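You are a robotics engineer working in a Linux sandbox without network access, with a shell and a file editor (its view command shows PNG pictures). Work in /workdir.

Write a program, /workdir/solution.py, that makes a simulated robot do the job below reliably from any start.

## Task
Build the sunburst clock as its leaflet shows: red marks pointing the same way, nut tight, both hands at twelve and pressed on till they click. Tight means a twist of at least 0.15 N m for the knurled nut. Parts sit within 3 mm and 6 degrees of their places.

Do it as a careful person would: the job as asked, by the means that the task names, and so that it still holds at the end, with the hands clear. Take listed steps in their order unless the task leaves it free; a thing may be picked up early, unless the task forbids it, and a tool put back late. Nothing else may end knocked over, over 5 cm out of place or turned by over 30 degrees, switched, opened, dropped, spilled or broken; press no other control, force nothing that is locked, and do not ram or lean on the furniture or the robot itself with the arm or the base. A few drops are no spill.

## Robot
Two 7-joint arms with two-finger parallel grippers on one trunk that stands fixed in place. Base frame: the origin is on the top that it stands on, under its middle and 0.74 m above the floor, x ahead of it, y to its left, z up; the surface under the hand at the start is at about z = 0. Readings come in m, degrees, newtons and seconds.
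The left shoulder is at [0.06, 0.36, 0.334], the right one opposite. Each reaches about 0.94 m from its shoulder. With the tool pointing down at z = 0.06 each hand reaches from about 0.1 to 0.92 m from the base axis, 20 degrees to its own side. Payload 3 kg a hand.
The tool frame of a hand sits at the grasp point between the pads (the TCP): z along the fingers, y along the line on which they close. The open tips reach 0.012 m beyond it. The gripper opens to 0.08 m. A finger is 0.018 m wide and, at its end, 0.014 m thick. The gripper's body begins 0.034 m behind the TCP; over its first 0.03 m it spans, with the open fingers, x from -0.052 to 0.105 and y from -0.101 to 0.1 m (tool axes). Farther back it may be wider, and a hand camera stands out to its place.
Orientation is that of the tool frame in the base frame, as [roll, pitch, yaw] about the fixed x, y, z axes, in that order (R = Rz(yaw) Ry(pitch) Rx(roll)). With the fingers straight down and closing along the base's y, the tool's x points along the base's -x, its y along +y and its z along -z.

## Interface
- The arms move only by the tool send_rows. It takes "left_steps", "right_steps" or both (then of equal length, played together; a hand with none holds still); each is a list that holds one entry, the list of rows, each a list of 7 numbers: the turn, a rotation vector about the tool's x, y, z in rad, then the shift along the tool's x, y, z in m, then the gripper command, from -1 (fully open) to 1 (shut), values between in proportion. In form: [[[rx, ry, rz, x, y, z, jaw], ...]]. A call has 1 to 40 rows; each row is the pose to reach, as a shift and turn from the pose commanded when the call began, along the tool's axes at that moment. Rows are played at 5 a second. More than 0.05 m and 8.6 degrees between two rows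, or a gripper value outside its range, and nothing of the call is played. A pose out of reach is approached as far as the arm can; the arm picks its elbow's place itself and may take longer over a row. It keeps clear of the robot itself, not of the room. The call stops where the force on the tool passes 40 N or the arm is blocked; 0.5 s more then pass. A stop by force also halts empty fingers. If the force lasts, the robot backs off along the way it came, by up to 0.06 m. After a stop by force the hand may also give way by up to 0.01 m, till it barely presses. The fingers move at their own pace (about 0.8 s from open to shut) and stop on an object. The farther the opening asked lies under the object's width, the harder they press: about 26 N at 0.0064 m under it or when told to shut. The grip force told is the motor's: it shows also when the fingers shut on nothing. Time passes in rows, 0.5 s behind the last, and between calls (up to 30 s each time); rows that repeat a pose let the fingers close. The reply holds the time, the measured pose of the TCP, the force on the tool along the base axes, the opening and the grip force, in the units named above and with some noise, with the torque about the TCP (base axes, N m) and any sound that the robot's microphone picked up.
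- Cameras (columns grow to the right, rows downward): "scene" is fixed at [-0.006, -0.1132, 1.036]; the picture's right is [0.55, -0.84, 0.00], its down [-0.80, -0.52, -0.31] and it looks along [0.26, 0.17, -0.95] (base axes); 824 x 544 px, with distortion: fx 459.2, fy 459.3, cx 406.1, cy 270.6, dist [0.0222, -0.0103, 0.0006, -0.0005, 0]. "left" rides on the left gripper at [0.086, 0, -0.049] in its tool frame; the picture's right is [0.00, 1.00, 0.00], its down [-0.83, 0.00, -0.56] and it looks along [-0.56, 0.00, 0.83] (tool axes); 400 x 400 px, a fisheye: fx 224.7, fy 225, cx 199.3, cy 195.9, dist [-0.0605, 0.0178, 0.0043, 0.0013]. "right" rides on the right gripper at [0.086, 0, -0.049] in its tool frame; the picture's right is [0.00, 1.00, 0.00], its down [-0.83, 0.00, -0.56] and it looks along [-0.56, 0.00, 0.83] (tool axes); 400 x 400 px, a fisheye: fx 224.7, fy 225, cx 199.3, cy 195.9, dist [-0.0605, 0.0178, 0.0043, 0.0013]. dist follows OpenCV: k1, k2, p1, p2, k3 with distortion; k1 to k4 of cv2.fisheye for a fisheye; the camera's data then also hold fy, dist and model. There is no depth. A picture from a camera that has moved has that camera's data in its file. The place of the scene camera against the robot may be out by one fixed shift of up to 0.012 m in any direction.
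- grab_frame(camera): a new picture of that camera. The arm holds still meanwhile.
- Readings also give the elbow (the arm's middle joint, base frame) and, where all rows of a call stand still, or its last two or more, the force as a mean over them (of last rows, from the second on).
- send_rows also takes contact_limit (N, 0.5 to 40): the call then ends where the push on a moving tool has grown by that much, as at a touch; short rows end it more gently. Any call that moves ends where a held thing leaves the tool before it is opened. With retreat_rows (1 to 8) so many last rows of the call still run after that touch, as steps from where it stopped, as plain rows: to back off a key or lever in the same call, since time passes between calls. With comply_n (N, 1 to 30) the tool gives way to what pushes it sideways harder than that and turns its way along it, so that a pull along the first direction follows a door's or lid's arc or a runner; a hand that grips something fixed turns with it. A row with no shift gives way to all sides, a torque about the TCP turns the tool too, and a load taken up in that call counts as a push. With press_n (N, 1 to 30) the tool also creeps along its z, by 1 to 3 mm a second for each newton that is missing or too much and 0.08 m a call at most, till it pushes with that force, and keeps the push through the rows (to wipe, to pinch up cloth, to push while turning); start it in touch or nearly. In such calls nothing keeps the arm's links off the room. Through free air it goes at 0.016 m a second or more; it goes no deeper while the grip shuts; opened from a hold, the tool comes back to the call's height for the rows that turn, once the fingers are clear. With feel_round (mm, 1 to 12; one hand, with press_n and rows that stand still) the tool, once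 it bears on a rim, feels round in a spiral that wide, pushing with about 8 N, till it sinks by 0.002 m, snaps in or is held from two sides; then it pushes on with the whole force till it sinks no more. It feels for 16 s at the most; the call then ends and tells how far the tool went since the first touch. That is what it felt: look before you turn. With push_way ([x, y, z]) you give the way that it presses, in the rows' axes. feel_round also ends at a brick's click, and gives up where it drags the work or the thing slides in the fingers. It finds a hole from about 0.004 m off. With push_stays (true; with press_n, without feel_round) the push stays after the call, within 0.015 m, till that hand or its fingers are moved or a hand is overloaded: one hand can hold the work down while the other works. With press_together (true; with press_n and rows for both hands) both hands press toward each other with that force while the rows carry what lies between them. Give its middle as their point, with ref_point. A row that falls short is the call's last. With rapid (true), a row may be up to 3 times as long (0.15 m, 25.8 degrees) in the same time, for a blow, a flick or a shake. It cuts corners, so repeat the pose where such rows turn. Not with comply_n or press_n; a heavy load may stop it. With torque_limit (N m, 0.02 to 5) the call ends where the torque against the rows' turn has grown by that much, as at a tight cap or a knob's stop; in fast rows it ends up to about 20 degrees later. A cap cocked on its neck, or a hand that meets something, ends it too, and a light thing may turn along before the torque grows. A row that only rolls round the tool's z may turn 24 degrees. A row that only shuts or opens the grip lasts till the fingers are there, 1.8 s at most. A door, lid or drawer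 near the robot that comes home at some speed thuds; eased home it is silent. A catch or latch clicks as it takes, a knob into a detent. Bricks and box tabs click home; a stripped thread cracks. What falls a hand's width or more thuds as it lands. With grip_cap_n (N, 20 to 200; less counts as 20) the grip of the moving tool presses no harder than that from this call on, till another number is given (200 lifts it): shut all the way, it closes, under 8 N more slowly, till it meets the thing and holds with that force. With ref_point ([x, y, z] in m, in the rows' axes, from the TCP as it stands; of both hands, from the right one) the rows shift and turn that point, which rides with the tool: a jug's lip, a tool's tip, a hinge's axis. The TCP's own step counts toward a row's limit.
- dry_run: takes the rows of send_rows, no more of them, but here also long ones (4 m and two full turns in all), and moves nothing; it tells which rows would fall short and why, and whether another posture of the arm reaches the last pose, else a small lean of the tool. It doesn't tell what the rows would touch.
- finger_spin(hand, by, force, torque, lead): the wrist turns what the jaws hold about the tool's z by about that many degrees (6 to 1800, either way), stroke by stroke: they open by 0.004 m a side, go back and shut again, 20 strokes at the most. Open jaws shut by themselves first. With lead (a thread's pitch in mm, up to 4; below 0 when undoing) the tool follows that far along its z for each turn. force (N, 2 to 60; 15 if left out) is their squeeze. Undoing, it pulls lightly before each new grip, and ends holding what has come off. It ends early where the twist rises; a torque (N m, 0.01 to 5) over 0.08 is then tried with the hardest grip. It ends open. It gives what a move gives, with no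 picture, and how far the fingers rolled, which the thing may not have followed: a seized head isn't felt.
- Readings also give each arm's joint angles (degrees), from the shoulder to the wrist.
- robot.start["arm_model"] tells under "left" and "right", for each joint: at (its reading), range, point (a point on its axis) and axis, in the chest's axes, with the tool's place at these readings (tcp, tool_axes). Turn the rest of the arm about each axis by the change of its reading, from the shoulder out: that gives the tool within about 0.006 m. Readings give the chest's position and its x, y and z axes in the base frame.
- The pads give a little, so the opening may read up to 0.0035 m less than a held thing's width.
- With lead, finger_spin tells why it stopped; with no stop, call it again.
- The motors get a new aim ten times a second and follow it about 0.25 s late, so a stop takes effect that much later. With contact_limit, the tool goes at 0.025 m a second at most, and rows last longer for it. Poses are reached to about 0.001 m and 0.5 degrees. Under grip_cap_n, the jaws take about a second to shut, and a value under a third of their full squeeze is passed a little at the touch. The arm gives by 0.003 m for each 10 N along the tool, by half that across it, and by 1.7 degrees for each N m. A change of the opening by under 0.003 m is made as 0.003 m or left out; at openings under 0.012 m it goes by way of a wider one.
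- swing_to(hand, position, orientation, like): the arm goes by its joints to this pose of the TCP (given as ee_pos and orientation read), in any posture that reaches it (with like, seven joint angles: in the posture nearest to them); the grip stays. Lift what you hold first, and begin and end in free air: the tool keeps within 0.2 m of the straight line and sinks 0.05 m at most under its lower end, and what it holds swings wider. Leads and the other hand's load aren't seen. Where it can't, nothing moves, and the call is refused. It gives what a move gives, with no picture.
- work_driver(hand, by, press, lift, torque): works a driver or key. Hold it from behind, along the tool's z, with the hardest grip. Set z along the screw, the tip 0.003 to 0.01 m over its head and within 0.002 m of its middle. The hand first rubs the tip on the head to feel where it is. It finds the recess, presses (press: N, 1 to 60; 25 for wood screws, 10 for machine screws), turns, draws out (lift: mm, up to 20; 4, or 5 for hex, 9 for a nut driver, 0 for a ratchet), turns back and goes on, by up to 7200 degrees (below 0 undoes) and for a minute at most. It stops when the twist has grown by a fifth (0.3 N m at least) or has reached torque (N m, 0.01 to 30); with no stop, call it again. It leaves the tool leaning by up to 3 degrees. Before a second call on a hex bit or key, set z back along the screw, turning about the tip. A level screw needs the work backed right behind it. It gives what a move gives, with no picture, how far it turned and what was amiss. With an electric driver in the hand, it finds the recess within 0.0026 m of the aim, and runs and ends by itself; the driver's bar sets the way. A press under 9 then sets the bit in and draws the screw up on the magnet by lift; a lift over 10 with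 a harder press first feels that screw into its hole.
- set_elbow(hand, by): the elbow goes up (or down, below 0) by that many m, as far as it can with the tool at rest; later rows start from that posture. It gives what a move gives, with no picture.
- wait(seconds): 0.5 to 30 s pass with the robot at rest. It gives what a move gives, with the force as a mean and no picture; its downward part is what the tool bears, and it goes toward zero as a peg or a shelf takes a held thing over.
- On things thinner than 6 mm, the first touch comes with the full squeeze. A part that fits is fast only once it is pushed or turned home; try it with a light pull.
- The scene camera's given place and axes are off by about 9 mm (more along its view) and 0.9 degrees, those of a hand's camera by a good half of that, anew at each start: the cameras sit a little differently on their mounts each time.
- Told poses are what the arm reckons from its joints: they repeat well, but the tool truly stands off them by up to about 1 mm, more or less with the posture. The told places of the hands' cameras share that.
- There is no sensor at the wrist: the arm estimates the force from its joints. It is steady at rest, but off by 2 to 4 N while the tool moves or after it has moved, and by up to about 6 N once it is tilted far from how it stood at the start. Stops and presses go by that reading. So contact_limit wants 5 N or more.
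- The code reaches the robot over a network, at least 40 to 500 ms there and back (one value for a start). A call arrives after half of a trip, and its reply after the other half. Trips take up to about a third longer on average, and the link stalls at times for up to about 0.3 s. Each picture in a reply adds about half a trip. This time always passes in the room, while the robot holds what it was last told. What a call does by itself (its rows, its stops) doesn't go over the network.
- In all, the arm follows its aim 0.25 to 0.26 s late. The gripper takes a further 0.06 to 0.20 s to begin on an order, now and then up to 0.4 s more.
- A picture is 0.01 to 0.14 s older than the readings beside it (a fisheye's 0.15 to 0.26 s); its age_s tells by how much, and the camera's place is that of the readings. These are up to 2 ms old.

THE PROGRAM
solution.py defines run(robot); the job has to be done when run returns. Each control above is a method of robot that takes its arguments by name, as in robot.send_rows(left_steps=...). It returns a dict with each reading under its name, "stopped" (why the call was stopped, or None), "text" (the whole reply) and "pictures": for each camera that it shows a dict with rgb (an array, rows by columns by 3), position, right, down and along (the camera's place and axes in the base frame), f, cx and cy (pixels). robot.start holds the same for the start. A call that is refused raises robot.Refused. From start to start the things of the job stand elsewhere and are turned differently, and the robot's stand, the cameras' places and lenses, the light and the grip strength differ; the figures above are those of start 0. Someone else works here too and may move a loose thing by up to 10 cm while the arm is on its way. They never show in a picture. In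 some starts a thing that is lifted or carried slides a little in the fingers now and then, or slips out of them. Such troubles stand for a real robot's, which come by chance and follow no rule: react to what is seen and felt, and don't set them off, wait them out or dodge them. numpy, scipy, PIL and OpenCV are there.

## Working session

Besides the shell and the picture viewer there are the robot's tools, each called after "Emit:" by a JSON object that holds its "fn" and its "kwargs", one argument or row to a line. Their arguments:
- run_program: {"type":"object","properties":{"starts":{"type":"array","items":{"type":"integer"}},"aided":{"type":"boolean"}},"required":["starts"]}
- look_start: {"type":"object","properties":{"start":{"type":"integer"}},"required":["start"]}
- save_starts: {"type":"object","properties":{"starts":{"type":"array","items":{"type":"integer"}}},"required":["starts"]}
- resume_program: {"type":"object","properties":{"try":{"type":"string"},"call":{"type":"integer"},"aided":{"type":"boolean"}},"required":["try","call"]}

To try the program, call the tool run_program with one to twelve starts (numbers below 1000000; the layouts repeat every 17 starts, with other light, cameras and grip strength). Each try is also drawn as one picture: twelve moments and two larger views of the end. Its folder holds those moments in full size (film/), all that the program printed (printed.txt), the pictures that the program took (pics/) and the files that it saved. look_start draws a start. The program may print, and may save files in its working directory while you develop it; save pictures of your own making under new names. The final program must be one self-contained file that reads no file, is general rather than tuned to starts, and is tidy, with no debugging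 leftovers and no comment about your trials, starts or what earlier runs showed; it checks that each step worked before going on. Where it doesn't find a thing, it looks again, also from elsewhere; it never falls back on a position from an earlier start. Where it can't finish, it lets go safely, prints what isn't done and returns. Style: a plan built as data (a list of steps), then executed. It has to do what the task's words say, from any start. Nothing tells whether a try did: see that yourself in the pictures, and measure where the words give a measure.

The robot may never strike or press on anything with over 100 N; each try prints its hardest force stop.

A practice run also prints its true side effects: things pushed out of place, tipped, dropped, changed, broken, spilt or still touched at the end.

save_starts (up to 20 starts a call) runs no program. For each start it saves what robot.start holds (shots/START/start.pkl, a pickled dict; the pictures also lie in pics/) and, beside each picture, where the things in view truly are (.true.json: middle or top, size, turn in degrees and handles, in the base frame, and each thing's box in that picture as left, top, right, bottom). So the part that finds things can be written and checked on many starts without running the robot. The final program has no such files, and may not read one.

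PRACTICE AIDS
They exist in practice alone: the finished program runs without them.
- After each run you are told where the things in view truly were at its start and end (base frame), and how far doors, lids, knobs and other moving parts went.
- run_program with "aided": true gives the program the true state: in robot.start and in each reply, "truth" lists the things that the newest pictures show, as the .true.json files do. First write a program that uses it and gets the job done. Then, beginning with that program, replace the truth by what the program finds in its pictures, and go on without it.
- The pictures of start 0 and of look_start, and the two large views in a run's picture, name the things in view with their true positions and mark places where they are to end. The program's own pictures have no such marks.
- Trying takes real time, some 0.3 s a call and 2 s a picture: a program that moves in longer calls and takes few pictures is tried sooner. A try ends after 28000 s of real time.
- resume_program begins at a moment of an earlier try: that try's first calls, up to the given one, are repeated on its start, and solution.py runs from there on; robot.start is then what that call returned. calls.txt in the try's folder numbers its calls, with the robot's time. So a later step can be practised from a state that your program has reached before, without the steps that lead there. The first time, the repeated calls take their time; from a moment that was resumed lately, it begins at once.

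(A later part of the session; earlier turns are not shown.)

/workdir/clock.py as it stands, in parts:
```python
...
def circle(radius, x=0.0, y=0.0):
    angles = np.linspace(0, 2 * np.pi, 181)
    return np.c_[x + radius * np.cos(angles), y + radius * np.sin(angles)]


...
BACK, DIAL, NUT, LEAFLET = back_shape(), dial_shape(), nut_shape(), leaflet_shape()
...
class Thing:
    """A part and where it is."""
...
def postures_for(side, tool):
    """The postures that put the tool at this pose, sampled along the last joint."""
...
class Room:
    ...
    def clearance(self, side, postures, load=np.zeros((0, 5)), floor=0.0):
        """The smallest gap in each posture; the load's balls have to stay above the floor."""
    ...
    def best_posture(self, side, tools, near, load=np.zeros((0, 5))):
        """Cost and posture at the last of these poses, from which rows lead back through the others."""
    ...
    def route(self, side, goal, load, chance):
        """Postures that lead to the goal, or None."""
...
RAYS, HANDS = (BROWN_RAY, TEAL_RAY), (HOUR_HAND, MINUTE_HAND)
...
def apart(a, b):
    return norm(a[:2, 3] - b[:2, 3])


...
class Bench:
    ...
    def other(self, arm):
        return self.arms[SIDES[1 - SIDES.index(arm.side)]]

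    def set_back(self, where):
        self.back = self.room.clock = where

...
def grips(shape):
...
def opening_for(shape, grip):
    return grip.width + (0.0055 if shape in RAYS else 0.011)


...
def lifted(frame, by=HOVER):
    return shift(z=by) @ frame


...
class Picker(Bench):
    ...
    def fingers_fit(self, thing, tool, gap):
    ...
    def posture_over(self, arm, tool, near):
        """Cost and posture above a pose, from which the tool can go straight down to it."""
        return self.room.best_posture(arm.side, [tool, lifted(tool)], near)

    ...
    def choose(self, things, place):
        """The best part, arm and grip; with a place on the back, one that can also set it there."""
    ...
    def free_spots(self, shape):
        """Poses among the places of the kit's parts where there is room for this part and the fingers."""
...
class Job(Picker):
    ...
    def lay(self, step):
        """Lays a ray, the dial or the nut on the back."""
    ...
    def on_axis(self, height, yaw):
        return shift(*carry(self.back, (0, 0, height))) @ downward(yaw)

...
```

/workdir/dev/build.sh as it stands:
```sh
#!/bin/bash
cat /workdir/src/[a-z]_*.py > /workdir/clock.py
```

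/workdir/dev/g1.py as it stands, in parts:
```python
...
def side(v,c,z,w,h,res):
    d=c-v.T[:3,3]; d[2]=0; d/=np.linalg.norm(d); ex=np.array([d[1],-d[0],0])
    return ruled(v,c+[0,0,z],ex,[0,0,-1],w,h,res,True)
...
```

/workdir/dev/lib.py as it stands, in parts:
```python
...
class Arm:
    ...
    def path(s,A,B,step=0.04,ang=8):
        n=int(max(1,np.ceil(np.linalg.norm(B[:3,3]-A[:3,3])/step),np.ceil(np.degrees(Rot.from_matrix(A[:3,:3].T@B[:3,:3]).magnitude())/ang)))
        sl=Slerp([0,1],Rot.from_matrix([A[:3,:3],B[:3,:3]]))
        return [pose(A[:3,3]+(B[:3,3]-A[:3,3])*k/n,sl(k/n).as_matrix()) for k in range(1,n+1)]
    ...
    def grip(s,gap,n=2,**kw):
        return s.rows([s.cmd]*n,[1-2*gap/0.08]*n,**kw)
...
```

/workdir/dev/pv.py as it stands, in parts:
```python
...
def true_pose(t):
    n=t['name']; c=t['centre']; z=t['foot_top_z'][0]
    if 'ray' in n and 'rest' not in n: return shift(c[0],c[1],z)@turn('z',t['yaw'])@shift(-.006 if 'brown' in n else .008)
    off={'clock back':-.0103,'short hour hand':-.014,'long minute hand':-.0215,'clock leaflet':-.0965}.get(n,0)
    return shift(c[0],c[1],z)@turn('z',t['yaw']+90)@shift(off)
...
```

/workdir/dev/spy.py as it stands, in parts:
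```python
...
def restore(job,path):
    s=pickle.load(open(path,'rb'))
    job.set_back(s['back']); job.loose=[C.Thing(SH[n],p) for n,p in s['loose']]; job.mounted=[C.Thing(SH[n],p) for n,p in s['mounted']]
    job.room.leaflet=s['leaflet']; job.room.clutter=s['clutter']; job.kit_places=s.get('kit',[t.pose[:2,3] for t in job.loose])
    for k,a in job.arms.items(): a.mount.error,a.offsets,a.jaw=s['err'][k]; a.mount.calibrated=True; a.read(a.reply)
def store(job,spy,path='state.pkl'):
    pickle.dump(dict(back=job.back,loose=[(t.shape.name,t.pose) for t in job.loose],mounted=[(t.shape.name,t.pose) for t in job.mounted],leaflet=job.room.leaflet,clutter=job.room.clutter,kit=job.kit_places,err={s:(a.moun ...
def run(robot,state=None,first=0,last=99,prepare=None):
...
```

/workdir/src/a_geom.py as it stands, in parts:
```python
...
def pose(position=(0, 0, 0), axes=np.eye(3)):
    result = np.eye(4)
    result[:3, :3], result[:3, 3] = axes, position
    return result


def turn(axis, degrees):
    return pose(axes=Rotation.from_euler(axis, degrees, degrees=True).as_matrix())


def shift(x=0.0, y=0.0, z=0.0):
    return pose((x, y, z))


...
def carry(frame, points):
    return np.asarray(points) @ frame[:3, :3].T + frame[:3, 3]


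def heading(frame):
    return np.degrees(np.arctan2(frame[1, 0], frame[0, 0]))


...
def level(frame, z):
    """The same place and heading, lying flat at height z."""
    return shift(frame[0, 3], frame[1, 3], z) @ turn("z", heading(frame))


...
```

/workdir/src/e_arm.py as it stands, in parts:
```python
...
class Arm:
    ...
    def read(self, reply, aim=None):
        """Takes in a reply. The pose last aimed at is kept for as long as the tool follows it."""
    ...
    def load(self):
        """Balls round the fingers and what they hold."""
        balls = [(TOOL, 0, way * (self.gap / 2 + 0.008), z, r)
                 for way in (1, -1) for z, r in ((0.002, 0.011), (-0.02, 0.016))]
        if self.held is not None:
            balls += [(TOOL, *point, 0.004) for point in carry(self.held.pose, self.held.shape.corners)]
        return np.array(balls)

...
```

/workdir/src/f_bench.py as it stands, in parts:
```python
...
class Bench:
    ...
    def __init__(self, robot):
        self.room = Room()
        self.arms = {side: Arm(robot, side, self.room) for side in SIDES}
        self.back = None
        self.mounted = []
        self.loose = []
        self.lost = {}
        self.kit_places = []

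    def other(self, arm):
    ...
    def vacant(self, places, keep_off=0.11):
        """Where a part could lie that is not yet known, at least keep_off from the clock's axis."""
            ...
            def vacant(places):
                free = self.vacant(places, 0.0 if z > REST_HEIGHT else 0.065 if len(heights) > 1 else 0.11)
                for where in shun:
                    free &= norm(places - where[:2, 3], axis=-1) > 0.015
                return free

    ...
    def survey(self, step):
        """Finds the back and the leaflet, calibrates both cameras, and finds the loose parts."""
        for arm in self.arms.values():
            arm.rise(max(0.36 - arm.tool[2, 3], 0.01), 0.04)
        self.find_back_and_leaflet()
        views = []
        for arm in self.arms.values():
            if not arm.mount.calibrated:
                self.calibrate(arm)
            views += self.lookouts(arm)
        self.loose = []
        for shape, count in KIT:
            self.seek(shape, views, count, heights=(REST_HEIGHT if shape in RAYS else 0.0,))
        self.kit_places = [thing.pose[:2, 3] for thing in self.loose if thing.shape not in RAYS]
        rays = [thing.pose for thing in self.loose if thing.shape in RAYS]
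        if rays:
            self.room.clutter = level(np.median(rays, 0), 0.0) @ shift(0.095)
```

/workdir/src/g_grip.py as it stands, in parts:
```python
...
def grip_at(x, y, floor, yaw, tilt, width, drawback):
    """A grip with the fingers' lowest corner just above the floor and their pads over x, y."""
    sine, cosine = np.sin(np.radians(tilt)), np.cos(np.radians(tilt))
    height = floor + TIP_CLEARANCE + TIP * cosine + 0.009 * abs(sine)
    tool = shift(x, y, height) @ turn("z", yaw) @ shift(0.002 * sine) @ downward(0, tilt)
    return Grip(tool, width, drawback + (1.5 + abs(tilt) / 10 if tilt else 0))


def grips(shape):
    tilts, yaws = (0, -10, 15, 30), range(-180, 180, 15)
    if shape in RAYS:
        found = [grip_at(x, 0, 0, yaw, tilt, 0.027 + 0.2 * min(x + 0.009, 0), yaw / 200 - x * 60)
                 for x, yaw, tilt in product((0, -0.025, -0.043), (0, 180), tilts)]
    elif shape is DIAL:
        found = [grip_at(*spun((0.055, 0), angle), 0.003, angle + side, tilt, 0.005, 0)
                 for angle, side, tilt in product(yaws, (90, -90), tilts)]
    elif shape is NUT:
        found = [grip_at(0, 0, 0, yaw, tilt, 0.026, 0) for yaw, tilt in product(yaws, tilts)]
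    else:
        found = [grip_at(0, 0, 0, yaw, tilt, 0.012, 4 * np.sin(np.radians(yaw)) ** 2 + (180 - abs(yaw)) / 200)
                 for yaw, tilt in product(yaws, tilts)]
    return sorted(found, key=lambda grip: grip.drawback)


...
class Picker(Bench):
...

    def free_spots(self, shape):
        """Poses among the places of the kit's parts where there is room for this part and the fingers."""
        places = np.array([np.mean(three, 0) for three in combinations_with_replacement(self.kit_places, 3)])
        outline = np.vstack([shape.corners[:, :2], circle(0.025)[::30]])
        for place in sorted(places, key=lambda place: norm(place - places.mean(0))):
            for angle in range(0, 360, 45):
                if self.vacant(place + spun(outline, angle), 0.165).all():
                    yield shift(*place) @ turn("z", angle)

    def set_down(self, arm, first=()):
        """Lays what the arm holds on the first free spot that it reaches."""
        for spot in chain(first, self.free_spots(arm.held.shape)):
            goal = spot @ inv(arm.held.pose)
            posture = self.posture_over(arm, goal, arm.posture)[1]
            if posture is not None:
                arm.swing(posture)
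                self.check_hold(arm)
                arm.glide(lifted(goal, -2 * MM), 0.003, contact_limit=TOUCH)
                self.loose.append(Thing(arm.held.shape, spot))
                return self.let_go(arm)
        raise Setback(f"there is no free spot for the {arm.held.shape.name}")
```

```bash
cd /workdir; cat > dev/reach.py <<'EOF'
import sys,json,pickle,time; from pv import *
class R:
    class Refused(Exception): pass
def truths(k):
    out={}
    for c in('left','right','scene'):
        for t in json.load(open(f'/workdir/shots/{k}/pics/000_{c}.true.json'))['things']: out[(t['name'],tuple(t['centre']))]=t
    return list(out.values())
def make(k):
    r=R(); r.start=pickle.load(open(f'/workdir/shots/{k}/start.pkl','rb')); j=Job(r); T=truths(k)
    try: T=get(k)['truth']+[t for s in get(k)['shots'] for t in s['truth']]+T
    except Exception: pass
    seen=[]
    for t in T:
        if t['name'] not in SH: continue
        sh=SH[t['name']]; P=true_pose(t)
        if any(s is sh and (sh not in RAYS or apart(p,P)<.02) for s,p in seen): continue
        seen.append((sh,P))
        if sh is BACK: j.set_back(P)
        elif sh is LEAFLET: j.room.leaflet=P
        else: j.loose.append(Thing(sh,P))
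    j.kit_places=[t.pose[:2,3] for t in j.loose if t.shape not in RAYS]
    j.room.clutter=level(np.median([t.pose for t in j.loose if t.shape in RAYS],0),0.)@shift(.095)
    for s in SIDES: j.room.postures[s]=PARKED[0].copy()
    return j
if __name__=='__main__':
  for k in map(int,sys.argv[1:]):
    j=make(k); line=f'{k}: n={len(j.loose)} back={j.back[:2,3]*1e3} '; t0=time.time()
    for step in PLAN[1:-1]:
        if step.shape is None:
            best=[]
            for arm,yaw in product(j.arms.values(),range(-180,180,20)):
                j.room.postures[j.other(arm).side]=PARKED[0]
                st=j.on_axis(NUT_GRIP_HEIGHT,yaw); best.append((j.room.best_posture(arm.side,[st@turn('z',STROKE),st@turn('z',STROKE/2),st,lifted(st)],arm.posture)[0],arm.side[0]))
            line+=f' tight:{min(best)[0]:.1f}{min(best)[1]}'; continue
        th=[t for t in j.loose if t.shape is step.shape]
        if not th: line+=' MISSING'; continue
        c=j.choose(th,step.place); two=''
        if c is None: c=j.choose(th,None); two='(2)'
        if c is None: line+=' NONE '+step.name; continue
        j.room.postures[j.other(c.arm).side]=c.parked
        a=c.arm; a.gap=opening_for(step.shape,c.grip)
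        r1=j.room.route(a.side,c.posture,a.load(),a.chance); j.room.postures[a.side]=c.posture
        a.held=Thing(step.shape,inv(c.grip.tool)); a.gap=c.grip.width
        j.loose.remove(c.thing)
        p2=j.posture_over(a,j.back@step.place@c.grip.tool,c.posture)[1]
        r2=p2 is not None and j.room.route(a.side,p2,a.load(),a.chance)
        spot=next((s for s in j.free_spots(step.shape) if j.posture_over(a,s@c.grip.tool,a.posture)[1] is not None),None)
        if p2 is not None: j.room.postures[a.side]=p2
        a.held=None; j.mounted.append(Thing(step.shape,step.place))
        line+=f" {step.name.split()[1][:1] if step.shape in RAYS else step.name[:4]}{two}:{c.cost:.1f}{a.side[0]}/{len(r1) if r1 else 'X'}{len(r2) if r2 else 'X'}{'' if spot is not None else ' NOSPOT'}"
    print(line,f'{time.time()-t0:.0f}s',flush=True)
EOF
cd dev; timeout 560 python3 reach.py $(seq 0 16)
```

```text
0: n=10 back=[260.24 -25.92]  b:4.2r/21 b:2.8r/12 b:6.5r/12 t:2.8r/21 t:3.7r/13 t:5.1r/22 dial:3.2r/12 nut :3.0l/21 tight:1.0r hour:7.4l/21 minu:3.8l/21 18s
1: n=10 back=[340.8  136.43]  b:3.3l/12 b:4.9l/33 b:7.2l/32 t:2.6l/33 t:4.6l/23 t:5.1l/23 dial:1.8l/11 nut :1.8l/11 tight:1.0r hour:2.9l/12 minu:4.4l/11 16s
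2: n=10 back=[297.   71.3]  b:3.5l/12 b:4.4r/32 b:3.5r/22 t:3.2r/12 t:3.7r/12 t:3.3l/12 dial:2.4l/12 nut :1.8l/11 tight:0.9r hour:3.9r/12 minu:3.5r/33 10s
3: n=10 back=[237.74  84.78]  b:4.8r/32 b:3.7l/12 b:5.6r/23 t:3.5l/12 t:3.4l/22 t:5.0r/22 dial:1.6r/22 nut :3.2r/33 tight:0.9r hour:3.6l/11 minu:2.8l/11 12s
4: n=10 back=[302.08   6.24]  b:3.6l/12 b:3.7r/22 b:2.5r/12 t:2.8r/12 t:2.7r/12 t:3.3r/13 dial:1.9r/22 nut :2.9l/22 tight:0.9r hour:8.9l/21 minu:4.8r/23 9s
5: n=10 back=[294.15  65.01]  b:3.9l/12 b:4.9l/33 NONE long brown ray at 8 t:2.4l/22 t:4.5r/31 t:5.5r/23 dial:1.4r/11 nut :2.4r/12 tight:0.7r hour:3.4l/11 minu:2.2l/11 12s
6: n=10 back=[340.74  98.1 ]  b:3.3l/12 b:4.6l/33 b:6.3r/22 t:3.3l/12 t:3.4l/22 t:4.9l/33 dial:2.1l/11 nut :1.4l/11 tight:0.9r hour:5.8l/11 minu:8.2l/21 14s
7: n=10 back=[375.71 -25.54]  b:3.5r/32 b:3.2r/22 b:4.0l/13 t:2.9l/33 t:2.9l/23 t:3.7r/32 dial:1.9r/21 nut :1.8r/12 tight:0.7r hour:2.7l/12 minu:1.9l/11 7s
8: n=10 back=[347.7    7.18]  b:3.3l/12 b:2.5l/22 b:3.7r/22 t:2.9r/12 t:3.4r/21 t:4.2l/11 dial:2.2l/11 nut :1.5l/11 tight:0.9r hour:3.6l/22 minu:2.7r/11 7s
9: n=10 back=[254.7  109.18]  b:3.4l/12 b:4.9l/11 b:7.1l/33 t:2.6l/23 t:5.0l/23 t:5.9r/22 dial:1.5r/21 nut :1.5r/11 tight:0.9r hour:3.5l/21 minu:3.7l/11 10s
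10: n=10 back=[354.78 100.26]  b:3.5l/12 b:4.7l/33 b:7.0r/22 t:3.4l/12 t:4.1l/22 t:5.0l/33 dial:1.9l/12 nut :1.6l/11 tight:0.9r hour:2.9l/12 minu:3.9l/21 10s
11: n=10 back=[310.92  46.24]  b:4.1l/13 b:3.7r/22 b:3.1r/12 t:3.0r/22 t:3.7r/12 t:3.6l/13 dial:2.1l/12 nut :1.9l/22 tight:0.9r hour:7.3l/21 minu:4.4l/11 10s
12: n=10 back=[ 337.71 -247.54]  b:3.2r/32 b:4.1r/23 b:5.1l/11 NOSPOT t:3.7l/12 NOSPOT t:2.9l/12 NOSPOT t:3.3r/32 dial:2.3r/22 nut :4.9r/33 tight:1.7l hour:6.5r/23 minu:5.6r/33 16s
13: n=10 back=[416.29   2.54]  b:3.6r/12 b:2.8r/11 b:3.5r/12 t:2.6r/22 t:3.0r/12 t:3.7l/12 dial:2.3l/12 nut :1.4l/11 tight:0.9r hour:2.8l/11 minu:3.4l/21 6s
14: n=10 back=[297.67 -31.95]  b:3.7r/31 b:2.5r/12 b:3.5l/12 t:2.2l/21 t:2.3l/12 t:3.9r/31 dial:3.4l/22 nut :1.9l/12 tight:0.9r hour:2.9l/31 minu:2.5l/11 9s
15: n=10 back=[331.08  65.24]  b:4.6l/12 b:4.7r/22 b:8.0r/22 t:3.5r/22 t:4.2r/22 t:3.6l/12 dial:2.3l/12 nut :1.8l/11 tight:0.9r hour:4.1l/21 minu:4.7r/23 11s
16: n=10 back=[295.  -51.7]  b:4.7l/13 b:3.5r/12 b:2.2r/12 t:3.1r/11 t:2.4r/12 t:2.5r/12 dial:1.4r/11 nut :4.1l/12 tight:1.0r hour:4.4l/31 minu:4.4r/13 8s
```

```bash
cd /workdir/dev; cat > t8.py <<'EOF'
from reach import *
j=make(5)
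print(j.back[:2,3],heading(j.back),j.room.leaflet[:2,3],heading(j.room.leaflet),j.room.clutter[:2,3],heading(j.room.clutter))
for t in j.loose: print(t.shape.name,t.pose[:3,3]*1e3,round(heading(t.pose)))
for t in j.loose:
    if t.shape in RAYS:
        for a in j.arms.values():
            print(t.shape.name,t.pose[:2,3],a.side,[(int(j.fingers_fit(t,t.pose@g.tool,opening_for(t.shape,g))),round(j.posture_over(a,t.pose@g.tool,a.posture)[0],1)) for g in grips(t.shape)])
EOF
python3 t8.py
```

```text
[0.29 0.07] -17.0 [0.56 0.08] -1.0 [0.33 0.42] 82.0
long brown ray [203.96 346.09  10.  ] 80
long brown ray [297.16 333.06  10.  ] 82
long brown ray [389.37 320.03  10.  ] 84
short teal ray [250.39 339.88  10.  ] 80
short teal ray [343.11 326.92  10.  ] 82
short teal ray [435.84 313.96  10.  ] 84
dial [ 444. -258.    0.] -43
nut [ 312. -175.    0.] 89
hour hand [ 319.98 -241.24    0.  ] 158
minute hand [ 214.8  -250.65    0.  ] -20
long brown ray [0.2  0.35] right [(1, inf), (1, inf), (1, inf), (1, inf), (1, inf), (1, inf), (1, inf), (1, inf), (1, inf), (1, inf), (1, inf), (1, inf), (1, inf), (1, inf), (1, inf), (1, inf), (1, inf), (1, inf), (1, inf), (1, inf), (1, inf), (1, inf), (1, inf), (1, inf)]
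long brown ray [0.2  0.35] left [(1, inf), (1, inf), (1, inf), (1, inf), (1, inf), (1, inf), (1, inf), (1, inf), (1, inf), (1, inf), (1, inf), (1, inf), (1, inf), (1, inf), (1, inf), (1, inf), (1, inf), (1, inf), (1, inf), (1, inf), (1, inf), (1, inf), (1, inf), (1, inf)]
long brown ray [0.3  0.33] right [(1, np.float64(2.2)), (1, inf), (1, np.float64(1.6)), (1, np.float64(2.9)), (1, np.float64(1.9)), (1, np.float64(1.4)), (1, inf), (1, inf), (1, np.float64(1.7)), (1, inf), (1, np.float64(1.7)), (1, inf), (1, np.float64(3.9)), (1, inf), (1, np.float64(1.6)), (1, np.float64(1.9)), (1, np.float64(1.6)), (1, np.float64(3.0)), (1, np.float64(2.6)), (1, inf), (1, np.float64(1.3)), (1, np.float64(1.7)), (1, inf), (1, np.float64(1.6))]
long brown ray [0.3  0.33] left [(1, np.float64(3.0)), (1, inf), (1, np.float64(2.9)), (1, np.float64(3.9)), (1, np.float64(2.4)), (1, np.float64(2.8)), (1, np.float64(2.9)), (1, inf), (1, np.float64(3.3)), (1, inf), (1, np.float64(2.5)), (1, np.float64(4.5)), (1, np.float64(2.6)), (1, inf), (1, np.float64(2.6)), (1, np.float64(3.7)), (1, np.float64(3.0)), (1, np.float64(2.4)), (1, np.float64(3.2)), (1, np.float64(3.6)), (1, np.float64(3.1)), (1, np.float64(4.7)), (1, np.float64(3.1)), (1, np.float64(3.0))]
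long brown ray [0.39 0.32] right [(1, np.float64(2.0)), (1, inf), (1, np.float64(1.7)), (1, np.float64(3.3)), (1, np.float64(2.1)), (1, np.float64(1.5)), (1, inf), (1, inf), (1, np.float64(2.0)), (1, inf), (1, np.float64(1.9)), (1, inf), (1, np.float64(2.6)), (1, inf), (1, np.float64(1.7)), (1, np.float64(2.3)), (1, np.float64(1.9)), (1, np.float64(2.2)), (1, np.float64(2.7)), (1, inf), (1, np.float64(1.6)), (1, np.float64(2.0)), (1, inf), (1, np.float64(1.8))]
long brown ray [0.39 0.32] left [(1, np.float64(1.4)), (1, inf), (1, np.float64(1.4)), (1, np.float64(2.4)), (1, np.float64(2.9)), (1, np.float64(1.4)), (1, np.float64(1.4)), (1, inf), (1, np.float64(1.3)), (1, inf), (1, np.float64(2.9)), (1, np.float64(2.2)), (1, np.float64(1.1)), (1, inf), (1, np.float64(2.9)), (1, np.float64(1.2)), (1, np.float64(1.2)), (1, np.float64(1.1)), (1, np.float64(1.8)), (1, np.float64(1.9)), (1, np.float64(0.9)), (1, np.float64(1.0)), (1, np.float64(1.5)), (1, np.float64(1.0))]
short teal ray [0.25 0.34] right [(1, np.float64(4.2)), (1, inf), (1, np.float64(2.4)), (1, np.float64(3.1)), (1, np.float64(2.0)), (1, np.float64(1.7)), (1, inf), (1, inf), (1, np.float64(1.8)), (1, inf), (1, np.float64(1.7)), (1, inf), (1, inf), (1, inf), (1, np.float64(1.6)), (1, np.float64(1.9)), (1, np.float64(1.6)), (1, inf), (1, np.float64(4.5)), (1, inf), (1, np.float64(1.3)), (1, np.float64(1.7)), (1, inf), (1, np.float64(1.6))]
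short teal ray [0.25 0.34] left [(1, np.float64(4.0)), (1, inf), (1, np.float64(3.7)), (1, np.float64(4.7)), (1, np.float64(3.0)), (1, np.float64(3.6)), (1, np.float64(3.0)), (1, inf), (1, np.float64(4.1)), (1, inf), (1, np.float64(2.9)), (1, np.float64(4.5)), (1, np.float64(3.1)), (1, inf), (1, np.float64(2.8)), (1, np.float64(3.6)), (1, np.float64(3.1)), (1, np.float64(3.1)), (1, np.float64(3.5)), (1, np.float64(3.7)), (1, np.float64(3.0)), (1, np.float64(3.8)), (1, np.float64(3.5)), (1, np.float64(4.1))]
short teal ray [0.34 0.33] right [(1, np.float64(1.9)), (1, inf), (1, np.float64(1.6)), (1, np.float64(3.1)), (1, np.float64(2.0)), (1, np.float64(1.4)), (1, np.float64(3.7)), (1, inf), (1, np.float64(1.8)), (1, inf), (1, np.float64(1.8)), (1, inf), (1, np.float64(2.3)), (1, inf), (1, np.float64(1.7)), (1, np.float64(2.0)), (1, np.float64(1.7)), (1, np.float64(1.9)), (1, np.float64(2.5)), (1, inf), (1, np.float64(1.4)), (1, np.float64(1.7)), (1, inf), (1, np.float64(1.7))]
short teal ray [0.34 0.33] left [(1, np.float64(3.0)), (1, inf), (1, np.float64(2.9)), (1, np.float64(4.0)), (1, np.float64(2.7)), (1, np.float64(2.9)), (1, np.float64(2.1)), (1, inf), (1, np.float64(3.1)), (1, inf), (1, np.float64(2.8)), (1, np.float64(2.6)), (1, np.float64(2.0)), (1, inf), (1, np.float64(2.9)), (1, np.float64(1.5)), (1, np.float64(1.8)), (1, np.float64(1.9)), (1, np.float64(2.9)), (1, np.float64(2.1)), (1, np.float64(1.7)), (1, np.float64(1.3)), (1, np.float64(1.7)), (1, np.float64(1.2))]
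short teal ray [0.44 0.31] right [(1, np.float64(2.4)), (1, inf), (1, np.float64(1.9)), (1, np.float64(3.6)), (1, np.float64(2.3)), (1, np.float64(1.7)), (1, inf), (1, inf), (1, np.float64(2.3)), (1, inf), (1, np.float64(2.0)), (1, inf), (1, np.float64(3.8)), (1, inf), (1, np.float64(1.8)), (1, np.float64(2.6)), (1, np.float64(2.2)), (1, np.float64(2.6)), (1, np.float64(3.1)), (1, inf), (1, np.float64(1.8)), (1, np.float64(2.2)), (1, inf), (1, np.float64(2.1))]
short teal ray [0.44 0.31] left [(1, np.float64(0.8)), (1, inf), (1, np.float64(0.8)), (1, np.float64(2.0)), (1, np.float64(1.8)), (1, np.float64(0.8)), (1, np.float64(1.1)), (1, inf), (1, np.float64(0.9)), (1, inf), (1, np.float64(1.9)), (1, np.float64(2.1)), (1, np.float64(0.8)), (1, inf), (1, np.float64(1.9)), (1, np.float64(1.1)), (1, np.float64(0.9)), (1, np.float64(0.9)), (1, np.float64(1.4)), (1, np.float64(1.7)), (1, np.float64(0.7)), (1, np.float64(0.9)), (1, np.float64(1.3)), (1, np.float64(0.9))]
```

View /workdir/shots/5/pics/000_scene.png

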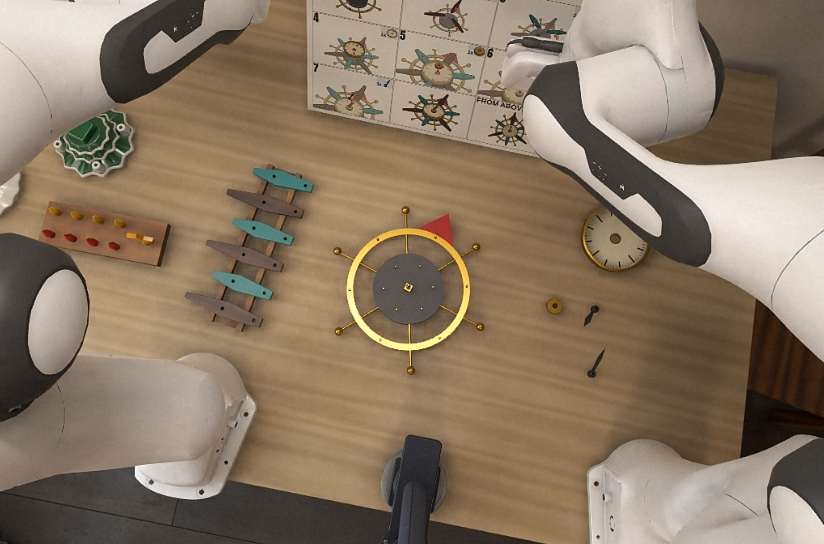

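```bash
cd /workdir; python3 - <<'EOF'
import re
p='src/g_grip.py'; s=open(p).read()
old=s[s.index("    if shape in RAYS:\n        found = [grip_at(x, 0, 0, yaw, tilt, 0.027"):s.index("    elif shape is DIAL:")]
new='''    if shape in RAYS:
        def width(x):
            return 2 * np.interp(x - np.clip(x, -0.009, 0.009), *shape.corners[2::-1, :2].T)

        found = [grip_at(x, 0, 0, yaw, tilt, width(x), yaw / 200 + max(-60 * x, 100 * x))
                 for x, yaw, tilt in product((0, -0.025, -0.043, 0.025, 0.045), (0, 180), (*tilts, -25, 45))
                 if x < shape.corners[0, 0]]
'''
s=s.replace(old,new)
s=s.replace('''    def set_down(self, arm, first=()):
        """Lays what the arm holds on the first free spot that it reaches."""
        for spot in chain(first, self.free_spots(arm.held.shape)):''','''    def set_down(self, arm, first=()):
        """Lays what the arm holds on the first free spot that it reaches, or else back where it was."""
        for spot in chain(first, self.free_spots(arm.held.shape), [self.taken_from]):''')
s=s.replace('''        places = np.array([np.mean(three, 0) for three in combinations_with_replacement(self.kit_places, 3)])
        outline = np.vstack([shape.corners[:, :2], circle(0.025)[::30]])
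        for place in sorted(places, key=lambda place: norm(place - places.mean(0))):''','''        places = [np.mean(three, 0) for three in combinations_with_replacement(self.kit_places, 3)]
        outline = np.vstack([shape.corners[:, :2], circle(0.025)[::30]])
        for place in sorted(places, key=lambda place: norm(place - np.mean(places, 0))):''')
open(p,'w').write(s)
EOF
dev/build.sh; cd dev; python3 t8.py | grep "0.2  0.35" | sed 's/np.float64//g'; python3 reach.py 5 9 15 1
```

```text
long brown ray [0.2  0.35] right [(1, inf), (1, inf), (1, inf), (1, inf), (1, inf), (1, inf), (1, inf), (1, inf), (1, inf), (1, inf), (1, inf), (1, inf), (1, inf), (1, inf), (1, inf), (1, inf), (1, inf), (1, inf), (1, inf), (1, inf), (1, inf), (1, inf), (1, inf), (1, inf), (1, inf), (1, inf), (1, inf), (1, inf), (1, inf), (1, inf), (1, inf), (1, inf), (1, inf), (1, inf), (1, inf), (1, inf), (1, inf), (1, inf), (1, inf), (1, inf), (1, inf), (1, inf), (1, inf), (1, inf), (1, inf), (1, inf), (1, inf), (1, inf), (1, inf), (1, inf), (1, inf), (1, inf), (1, inf), (1, inf), (1, inf), (1, inf), (1, (4.5)), (1, inf), (1, inf), (1, inf)]
long brown ray [0.2  0.35] left [(1, inf), (1, inf), (1, inf), (1, inf), (1, inf), (1, inf), (1, inf), (1, inf), (1, inf), (1, inf), (1, inf), (1, inf), (1, inf), (1, inf), (1, inf), (1, inf), (1, inf), (1, inf), (1, inf), (1, inf), (1, inf), (1, inf), (1, inf), (1, inf), (1, inf), (1, inf), (1, inf), (1, inf), (1, inf), (1, inf), (1, inf), (1, inf), (1, inf), (1, inf), (1, inf), (1, inf), (1, inf), (1, inf), (1, inf), (1, inf), (1, inf), (1, inf), (1, inf), (1, inf), (1, inf), (1, inf), (1, inf), (1, inf), (1, inf), (1, inf), (1, inf), (1, inf), (1, inf), (1, inf), (1, inf), (1, inf), (1, inf), (1, inf), (1, inf), (1, inf)]
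5: n=10 back=[294.15  65.01]  b:3.9l/12 b:4.9l/33 b(2):15.0r/2X NOSPOT t:3.4l/12 t:4.5r/31 t:5.5r/23 dial:1.4r/11 nut :2.4r/12 tight:0.7r hour:3.4l/11 minu:2.2l/11 13s
9: n=10 back=[254.7  109.18]  b:3.4l/12 b:4.9l/11 b:7.1l/33 t:2.6l/23 t:5.0l/23 t:5.9r/22 dial:1.5r/21 nut :1.5r/11 tight:0.9r hour:3.5l/21 minu:3.7l/11 11s
15: n=10 back=[331.08  65.24]  b:4.6l/12 b:4.7r/22 b:8.0r/22 t:3.5r/22 t:4.2r/22 t:3.6l/12 dial:2.3l/12 nut :1.8l/11 tight:0.9r hour:4.1l/21 minu:4.7r/23 12s
1: n=10 back=[340.8  136.43]  b:3.3l/12 b:4.9l/33 b:7.2l/32 t:2.6l/33 t:4.6l/23 t:5.1l/23 dial:1.8l/11 nut :1.8l/11 tight:1.0r hour:2.9l/12 minu:4.4l/11 13s
```

```bash
cd /workdir/dev; cat > t8.py <<'EOF'
from reach import *
j=make(5)
t=j.loose[0]; print(t.pose[:2,3])
for a in j.arms.values():
  for yaw in (0,180):
    print(a.side,yaw)
    for tilt in (-35,-25,-10,0,15,30,38,45,52):
        row=[]
        for x in (-.055,-.043,-.025,0,.025,.045,.055,.065):
            g=grip_at(x,0,0,yaw,tilt,.02,0); tool=t.pose@g.tool
            P=postures_for(a.side,tool)
            c=j.room.clearance(a.side,P).max()*1e3 if len(P) else -99
            pl=''.join('y' if j.posture_over(a,j.back@s.place@g.tool,a.posture)[1] is not None else '-' for s in PLAN[1:4]) if c>4 else '   '
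            row.append(f'{c:4.0f}/{j.posture_over(a,tool,a.posture)[0]:4.1f}{pl}')
        print(f'{tilt:4d}',' '.join(row))
EOF
python3 t8.py
```

```text
[0.2  0.35]
right 0
 -35  -20/ inf     -20/ inf     -20/ inf     -20/ inf     -20/ inf     -20/ inf     -20/ inf     -20/ inf   
 -25   -2/ inf      -2/ inf      -8/ inf     -17/ inf     -21/ inf     -18/ inf     -15/ inf     -10/ inf   
 -10   -1/ inf      -8/ inf     -15/ inf     -20/ inf     -17/ inf      -9/ inf      -4/ inf      -9/ inf   
   0   -8/ inf     -14/ inf     -19/ inf     -20/ inf     -12/ inf      -2/ inf     -12/ inf     -15/ inf   
  15  -17/ inf     -20/ inf     -20/ inf     -20/ inf     -99/ inf     -99/ inf     -99/ inf     -99/ inf   
  30  -25/ inf     -23/ inf     -99/ inf     -99/ inf     -99/ inf     -99/ inf     -99/ inf     -99/ inf   
  38  -99/ inf     -99/ inf     -99/ inf     -99/ inf     -99/ inf     -99/ inf     -99/ inf     -99/ inf   
  45  -99/ inf     -99/ inf     -99/ inf     -99/ inf     -99/ inf     -99/ inf     -99/ inf     -99/ inf   
  52  -99/ inf     -99/ inf     -99/ inf     -99/ inf     -99/ inf     -99/ inf     -99/ inf     -99/ inf   
right 180
 -35  -29/ inf     -99/ inf     -99/ inf     -99/ inf     -99/ inf     -99/ inf     -99/ inf     -99/ inf   
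 -25  -21/ inf     -24/ inf     -24/ inf     -99/ inf     -99/ inf     -99/ inf     -99/ inf     -99/ inf   
 -10  -15/ inf     -18/ inf     -20/ inf     -23/ inf     -42/ inf     -99/ inf     -99/ inf     -99/ inf   
   0   -8/ inf     -14/ inf     -19/ inf     -20/ inf     -27/ inf     -27/ inf     -27/ inf     -27/ inf   
  15    3/ inf      -4/ inf     -13/ inf     -20/ inf     -19/ inf     -13/ inf      -8/ inf      -4/ inf   
  30   12/ 2.6---    4/ inf---   -6/ inf     -15/ inf     -20/ inf     -20/ inf     -17/ inf     -14/ inf   
  38   15/ 2.8---    7/ 3.6---   -4/ inf     -15/ inf     -20/ inf     -20/ inf     -19/ inf     -17/ inf   
  45   12/ 4.3---    9/ 4.5---   -2/ inf     -15/ inf     -22/ inf     -22/ inf     -20/ inf     -18/ inf   
  52    3/ inf       3/ inf      -1/ inf     -15/ inf     -24/ inf     -25/ inf     -24/ inf     -21/ inf   
left 0
 -35  -20/ inf     -20/ inf     -20/ inf     -20/ inf     -20/ inf     -20/ inf     -20/ inf     -20/ inf   
 -25   -2/ inf      -2/ inf      -8/ inf     -17/ inf     -21/ inf     -18/ inf     -15/ inf     -10/ inf   
 -10   -1/ inf      -8/ inf     -15/ inf     -20/ inf     -17/ inf      -9/ inf      -4/ inf      -9/ inf   
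   0   -8/ inf     -14/ inf     -19/ inf     -20/ inf     -12/ inf      -2/ inf     -12/ inf     -15/ inf   
  15  -17/ inf     -20/ inf     -20/ inf     -14/ inf      -2/ inf     -19/ inf     -23/ inf     -23/ inf   
  30  -21/ inf     -20/ inf     -16/ inf      -7/ inf     -14/ inf     -34/ inf     -36/ inf     -36/ inf   
  38  -20/ inf     -20/ inf     -16/ inf      -5/ inf     -20/ inf     -40/ inf     -44/ inf     -44/ inf   
  45  -23/ inf     -21/ inf     -16/ inf      -7/ inf     -24/ inf     -44/ inf     -53/ inf     -53/ inf   
  52  -25/ inf     -23/ inf     -19/ inf     -19/ inf     -30/ inf     -48/ inf     -58/ inf     -62/ inf   
left 180
 -35  -20/ inf     -20/ inf     -20/ inf     -31/ inf     -56/ inf     -76/ inf     -85/ inf     -85/ inf   
 -25  -20/ inf     -21/ inf     -17/ inf     -30/ inf     -55/ inf     -67/ inf     -67/ inf     -67/ inf   
 -10  -15/ inf     -18/ inf     -20/ inf     -23/ inf     -42/ inf     -42/ inf     -42/ inf     -42/ inf   
   0   -8/ inf     -14/ inf     -19/ inf     -20/ inf     -27/ inf     -27/ inf     -27/ inf     -27/ inf   
  15    3/ inf      -4/ inf     -13/ inf     -20/ inf     -19/ inf     -13/ inf      -8/ inf      -4/ inf   
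  30   12/ 4.9---    4/ inf---   -6/ inf     -15/ inf     -20/ inf     -20/ inf     -17/ inf     -14/ inf   
  38   15/ inf---    7/ inf---   -4/ inf     -15/ inf     -20/ inf     -20/ inf     -19/ inf     -17/ inf   
  45   12/ inf---    9/ inf---   -2/ inf     -15/ inf     -22/ inf     -22/ inf     -20/ inf     -18/ inf   
  52    3/ inf       3/ inf      -1/ inf     -15/ inf     -24/ inf     -25/ inf     -24/ inf     -21/ inf   
```

```bash
cd /workdir; python3 - <<'EOF'
p='src/g_grip.py'; s=open(p).read()
s=s.replace("product((0, -0.025, -0.043, 0.025, 0.045), (0, 180), (*tilts, -25, 45))","product((0, -0.025, -0.043, -0.054, 0.025, 0.045), (0, 180), (*tilts, 38))")
old=s[s.index("    def free_spots"):s.index("    def set_down")]
new='''    def free_spots(self, shape):
        """Poses with room for a part: on the rays' rest, or among the places where the other parts lay."""
        spots, outline = self.ray_places, shape.corners
        if shape not in RAYS:
            spots = [shift(*np.mean(three, 0)) @ turn("z", angle) for angle in range(0, 360, 45)
                     for three in combinations_with_replacement(self.kit_places, 3)]
            outline = np.vstack([outline, np.c_[circle(0.025)[::30], np.zeros(7)]])
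        middle = np.mean(spots, 0) if spots else None
        return (spot for spot in sorted(spots, key=lambda spot: apart(spot, middle))
                if self.vacant(carry(spot, outline)[:, :2], 0.11 if shape in RAYS else 0.165).all())

'''
s=s.replace(old,new)
open(p,'w').write(s)
p='src/f_bench.py'; s=open(p).read()
s=s.replace("        self.kit_places = []\n","        self.kit_places, self.ray_places = [], []\n")
s=s.replace('''        rays = [thing.pose for thing in self.loose if thing.shape in RAYS]
        if rays:
            self.room.clutter = level(np.median(rays, 0), 0.0) @ shift(0.095)''','''        self.ray_places = [thing.pose for thing in self.loose if thing.shape in RAYS]
        if self.ray_places:
            self.room.clutter = level(np.median(self.ray_places, 0), 0.0) @ shift(0.095)''')
open(p,'w').write(s)
p='dev/reach.py'; s=open(p).read()
s=s.replace("    j.room.clutter=","    j.ray_places=[t.pose for t in j.loose if t.shape in RAYS]\n    j.room.clutter=")
open(p,'w').write(s)
p='dev/spy.py'; s=open(p).read()
s=s.replace("job.kit_places=s.get('kit',[t.pose[:2,3] for t in job.loose])","job.kit_places=s.get('kit',[t.pose[:2,3] for t in job.loose]); job.ray_places=s.get('rays',[])").replace("kit=job.kit_places,","kit=job.kit_places,rays=job.ray_places,")
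open(p,'w').write(s)
EOF
dev/build.sh; cd dev; python3 reach.py 5 12 9; cd ..; cat > solution.py <<'EOF'
import sys; sys.path[:0]=['/workdir','/workdir/dev']
import spy
def run(robot): spy.run(robot)
EOF
```

```text
5: n=10 back=[294.15  65.01]  b:3.9l/12 b:4.9l/33 b(2):12.3r/1X t:3.4l/12 t:4.5r/31 t:5.5r/23 dial:1.4r/11 nut :2.4r/12 tight:0.7r hour:3.4l/11 minu:2.2l/11 12s
12: n=10 back=[ 337.71 -247.54]  b:3.2r/32 b:4.1r/23 b:5.1l/11 t:3.7l/12 t:2.9l/12 t:3.3r/32 dial:2.3r/22 nut :4.9r/33 tight:1.7l hour:6.5r/23 minu:5.6r/33 13s
9: n=10 back=[254.7  109.18]  b:3.4l/12 b:4.9l/11 b:7.1l/33 t:2.6l/23 t:5.0l/23 t:5.9r/22 dial:1.5r/21 nut :1.5r/11 tight:0.9r hour:3.5l/21 minu:3.7l/11 10s
```

Emit:
{"fn": "run_program", "kwargs": {
  "starts": [5,11,7],
  "aided": true
}}

```text
start 5: the program ran to its end; ended at 300 s after 180 calls; force stops 0; side effects: none; picture: runs/015_start5/film.png
truly, at the start (base frame, m): clock back middle [0.304, 0.062, 0.028], turned -107.0 degrees; long brown ray middle [0.205, 0.352, 0.014], turned 80.0 degrees; long brown ray middle [0.298, 0.339, 0.014], turned 82.0 degrees; long brown ray middle [0.39, 0.326, 0.014], turned 84.0 degrees; short teal ray middle [0.249, 0.332, 0.014], turned 80.0 degrees; short teal ray middle [0.342, 0.319, 0.014], turned 82.0 degrees; short teal ray middle [0.435, 0.306, 0.014], turned 84.0 degrees; clock dial middle [0.444, -0.258, 0.007], turned -133.0 degrees; knurled nut middle [0.312, -0.175, 0.005], turned -1.0 degrees; short hour hand middle [0.307, -0.236, 0.005], turned 68.0 degrees; long minute hand middle [0.235, -0.258, 0.005], turned -110.0 degrees; clock leaflet middle [0.66, 0.082, 0.133], turned -91.0 degrees; medium tree tier middle [0.445, 0.635, 0.031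], turned -108.0 degrees; ray rest middle [0.317, 0.328, 0.005], turned -98.0 degrees; star middle [0.29, 0.5, 0.035], turned -90.0 degrees; yellow peg light middle [0.309, 0.547, 0.025], turned -150.0 degrees
truly, at the end (base frame, m): clock back middle [0.304, 0.062, 0.028], turned -107.0 degrees; long brown ray middle [0.205, 0.352, 0.014], turned 80.0 degrees; long brown ray middle [0.225, 0.002, 0.022], turned -137.0 degrees; long brown ray middle [0.383, 0.037, 0.022], turned -17.0 degrees; short teal ray middle [0.249, 0.332, 0.014], turned 80.0 degrees; short teal ray middle [0.342, 0.319, 0.014], turned 82.0 degrees; short teal ray middle [0.435, 0.306, 0.014], turned 84.0 degrees; clock dial middle [0.444, -0.258, 0.007], turned -133.0 degrees; knurled nut middle [0.312, -0.175, 0.005], turned -1.0 degrees; short hour hand middle [0.307, -0.236, 0.005], turned 68.0 degrees; long minute hand middle [0.235, -0.258, 0.005], turned -110.0 degrees; yellow peg light middle [0.309, 0.655, 0.025], turned 90.0 degrees; red peg light middle [0.271, 0.655, 0.025], turned 90.0 degrees; yellow peg light middle [0.309, 0.619, 0.025], turned 130.0 degrees; red peg light middle [0.271, 0.619, 0.025], turned 130.0 degrees; yellow peg light middle [0.309, 0.583, 0.025], turned 170.0 degrees
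long brown ray at 4: the left arm refused a swing (it found no way there; nothing moved)
long brown ray at 8: the right arm refused a swing (it found no way there; nothing moved)
long brown ray at 8: the left arm refused a swing (it found no way there; nothing moved)
long brown ray at 8: the right arm refused a swing (it found no way there; nothing moved)
long brown ray at 8: the left arm refused a swing (it found no way there; nothing moved)
long brown ray at 8: the right arm refused a swing (it found no way there; nothing moved)
long brown ray at 8: the right arm refused a swing (it found no way there; nothing moved)
long brown ray at 8: the left arm refused a swing (it found no way there; nothing moved)
long brown ray at 8: the right arm refused a swing (it found no way there; nothing moved)
GAVE UP at long brown ray at 8

start 11: the program ran to its end; ended at 814 s after 485 calls; force stops 0; side effects: none; picture: runs/015_start11/film.png
truly, at the start (base frame, m): clock back middle [0.312, 0.036, 0.028], turned -174.0 degrees; long brown ray middle [0.304, 0.265, 0.014], turned 102.0 degrees; long brown ray middle [0.395, 0.289, 0.014], turned 104.0 degrees; long brown ray middle [0.485, 0.312, 0.014], turned 106.0 degrees; short teal ray middle [0.353, 0.263, 0.014], turned 102.0 degrees; short teal ray middle [0.444, 0.287, 0.014], turned 104.0 degrees; short teal ray middle [0.535, 0.31, 0.014], turned 106.0 degrees; clock dial middle [0.383, -0.248, 0.007], turned -18.0 degrees; knurled nut middle [0.099, -0.117, 0.005], turned -45.0 degrees; short hour hand middle [0.165, -0.274, 0.005], turned 170.0 degrees; long minute hand middle [0.16, -0.194, 0.005], turned -39.0 degrees; clock leaflet middle [0.619, -0.035, 0.133], turned -90.0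 degrees; ray rest middle [0.417, 0.285, 0.005], turned -76.0 degrees; medium tree tier middle [0.395, 0.585, 0.031], turned -108.0 degrees; star middle [0.24, 0.45, 0.035], turned -90.0 degrees; yellow peg light middle [0.259, 0.497, 0.025], turned -150.0 degrees
truly, at the end (base frame, m): clock back middle [0.314, 0.034, 0.028], turned -170.0 degrees; long brown ray middle [0.224, 0.076, 0.022], turned 160.0 degrees; long brown ray middle [0.384, 0.105, 0.022], turned 40.0 degrees; long brown ray middle [0.329, -0.048, 0.022], turned -79.0 degrees; short teal ray middle [0.251, -0.007, 0.022], turned -140.0 degrees; short teal ray middle [0.298, 0.123, 0.022], turned 101.0 degrees; short teal ray middle [0.387, 0.017, 0.022], turned -19.0 degrees; clock dial middle [0.312, 0.044, 0.032], turned -171.0 degrees; knurled nut middle [0.312, 0.044, 0.033], turned -159.0 degrees; short hour hand middle [0.165, -0.274, 0.005], turned 170.0 degrees; long minute hand middle [0.16, -0.194, 0.005], turned -39.0 degrees; tree base middle [0.285, 0.75, 0.026], turned -90.0 degrees; medium tree tier middle [0.395, 0.585, 0.031], turned -108.0 degrees; yellow peg light middle [0.259, 0.533, 0.025], turned 170.0 degrees; yellow peg light middle [0.259, 0.497, 0.025], turned -150.0 degrees
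hour hand at twelve: the left arm refused a swing (it found no way there; nothing moved)
hour hand at twelve: the left arm refused a swing (it found no way there; nothing moved)
hour hand at twelve: the right arm refused a swing (it found no way there; nothing moved)
hour hand at twelve: the right arm refused a swing (it found no way there; nothing moved)
hour hand at twelve: the left arm refused a swing (it found no way there; nothing moved)
hour hand at twelve: the left arm refused a swing (it found no way there; nothing moved)
hour hand at twelve: the left arm refused a swing (it found no way there; nothing moved)
hour hand at twelve: the left arm refused a swing (it found no way there; nothing moved)
GAVE UP at hour hand at twelve

start 7: the program ran to its end; ended at 3647 s after 2967 calls; force stops 4, the hardest at 40 N; side effects: none; picture: runs/015_start7/film.png
truly, at the start (base frame, m): clock back middle [0.386, -0.025, 0.028], turned -87.0 degrees; long brown ray middle [0.324, 0.226, 0.014], turned 104.0 degrees; long brown ray middle [0.414, 0.252, 0.014], turned 106.0 degrees; long brown ray middle [0.504, 0.278, 0.014], turned 108.0 degrees; short teal ray middle [0.372, 0.226, 0.014], turned 104.0 degrees; short teal ray middle [0.463, 0.252, 0.014], turned 106.0 degrees; short teal ray middle [0.553, 0.278, 0.014], turned 108.0 degrees; clock dial middle [0.281, -0.414, 0.007], turned -122.0 degrees; knurled nut middle [0.212, -0.057, 0.005], turned 163.0 degrees; short hour hand middle [0.152, -0.151, 0.005], turned 2.0 degrees; long minute hand middle [0.315, -0.24, 0.005], turned 7.0 degrees; clock leaflet middle [0.655, -0.076, 0.133], turned -91.0 degrees; ray rest middle [0.436, 0.249, 0.005], turned -74.0 degrees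; star middle [0.29, 0.4, 0.035], turned -90.0 degrees; yellow peg light middle [0.309, 0.447, 0.025], turned -150.0 degrees; red peg light middle [0.271, 0.447, 0.025], turned -150.0 degrees
truly, at the end (base frame, m): clock back middle [0.408, 0.004, 0.028], turned -33.0 degrees; long brown ray middle [0.309, -0.001, 0.022], turned 178.0 degrees; long brown ray middle [0.445, -0.088, 0.022], turned -63.0 degrees; long brown ray middle [0.453, 0.073, 0.022], turned 57.0 degrees; short teal ray middle [0.482, -0.009, 0.022], turned -3.0 degrees; short teal ray middle [0.36, -0.072, 0.022], turned -123.0 degrees; short teal ray middle [0.366, 0.066, 0.022], turned 117.0 degrees; clock dial middle [0.402, -0.005, 0.032], turned -38.0 degrees; knurled nut middle [0.402, -0.005, 0.033], turned 140.0 degrees; short hour hand middle [0.41, 0.007, 0.044], turned -34.0 degrees; long minute hand middle [0.414, 0.013, 0.053], turned -34.0 degrees; tree base middle [0.335, 0.7, 0.026], turned -90.0 degrees; yellow peg light middle [0.309, 0.555, 0.025], turned 90.0 degrees; red peg light middle [0.271, 0.555, 0.025], turned 90.0 degrees; yellow peg light middle [0.309, 0.519, 0.025], turned 130.0 degrees; red peg light middle [0.271, 0.519, 0.025], turned 130.0 degrees
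dial on, red marks the same way: the right arm refused a swing (it found no way there; nothing moved)
dial on, red marks the same way: the right arm refused a swing (it found no way there; nothing moved)
nut tight: the nut does not get tight
nut tight: the clock back moved under the hand
nut tight: the nut does not get tight
done 6412 s
```

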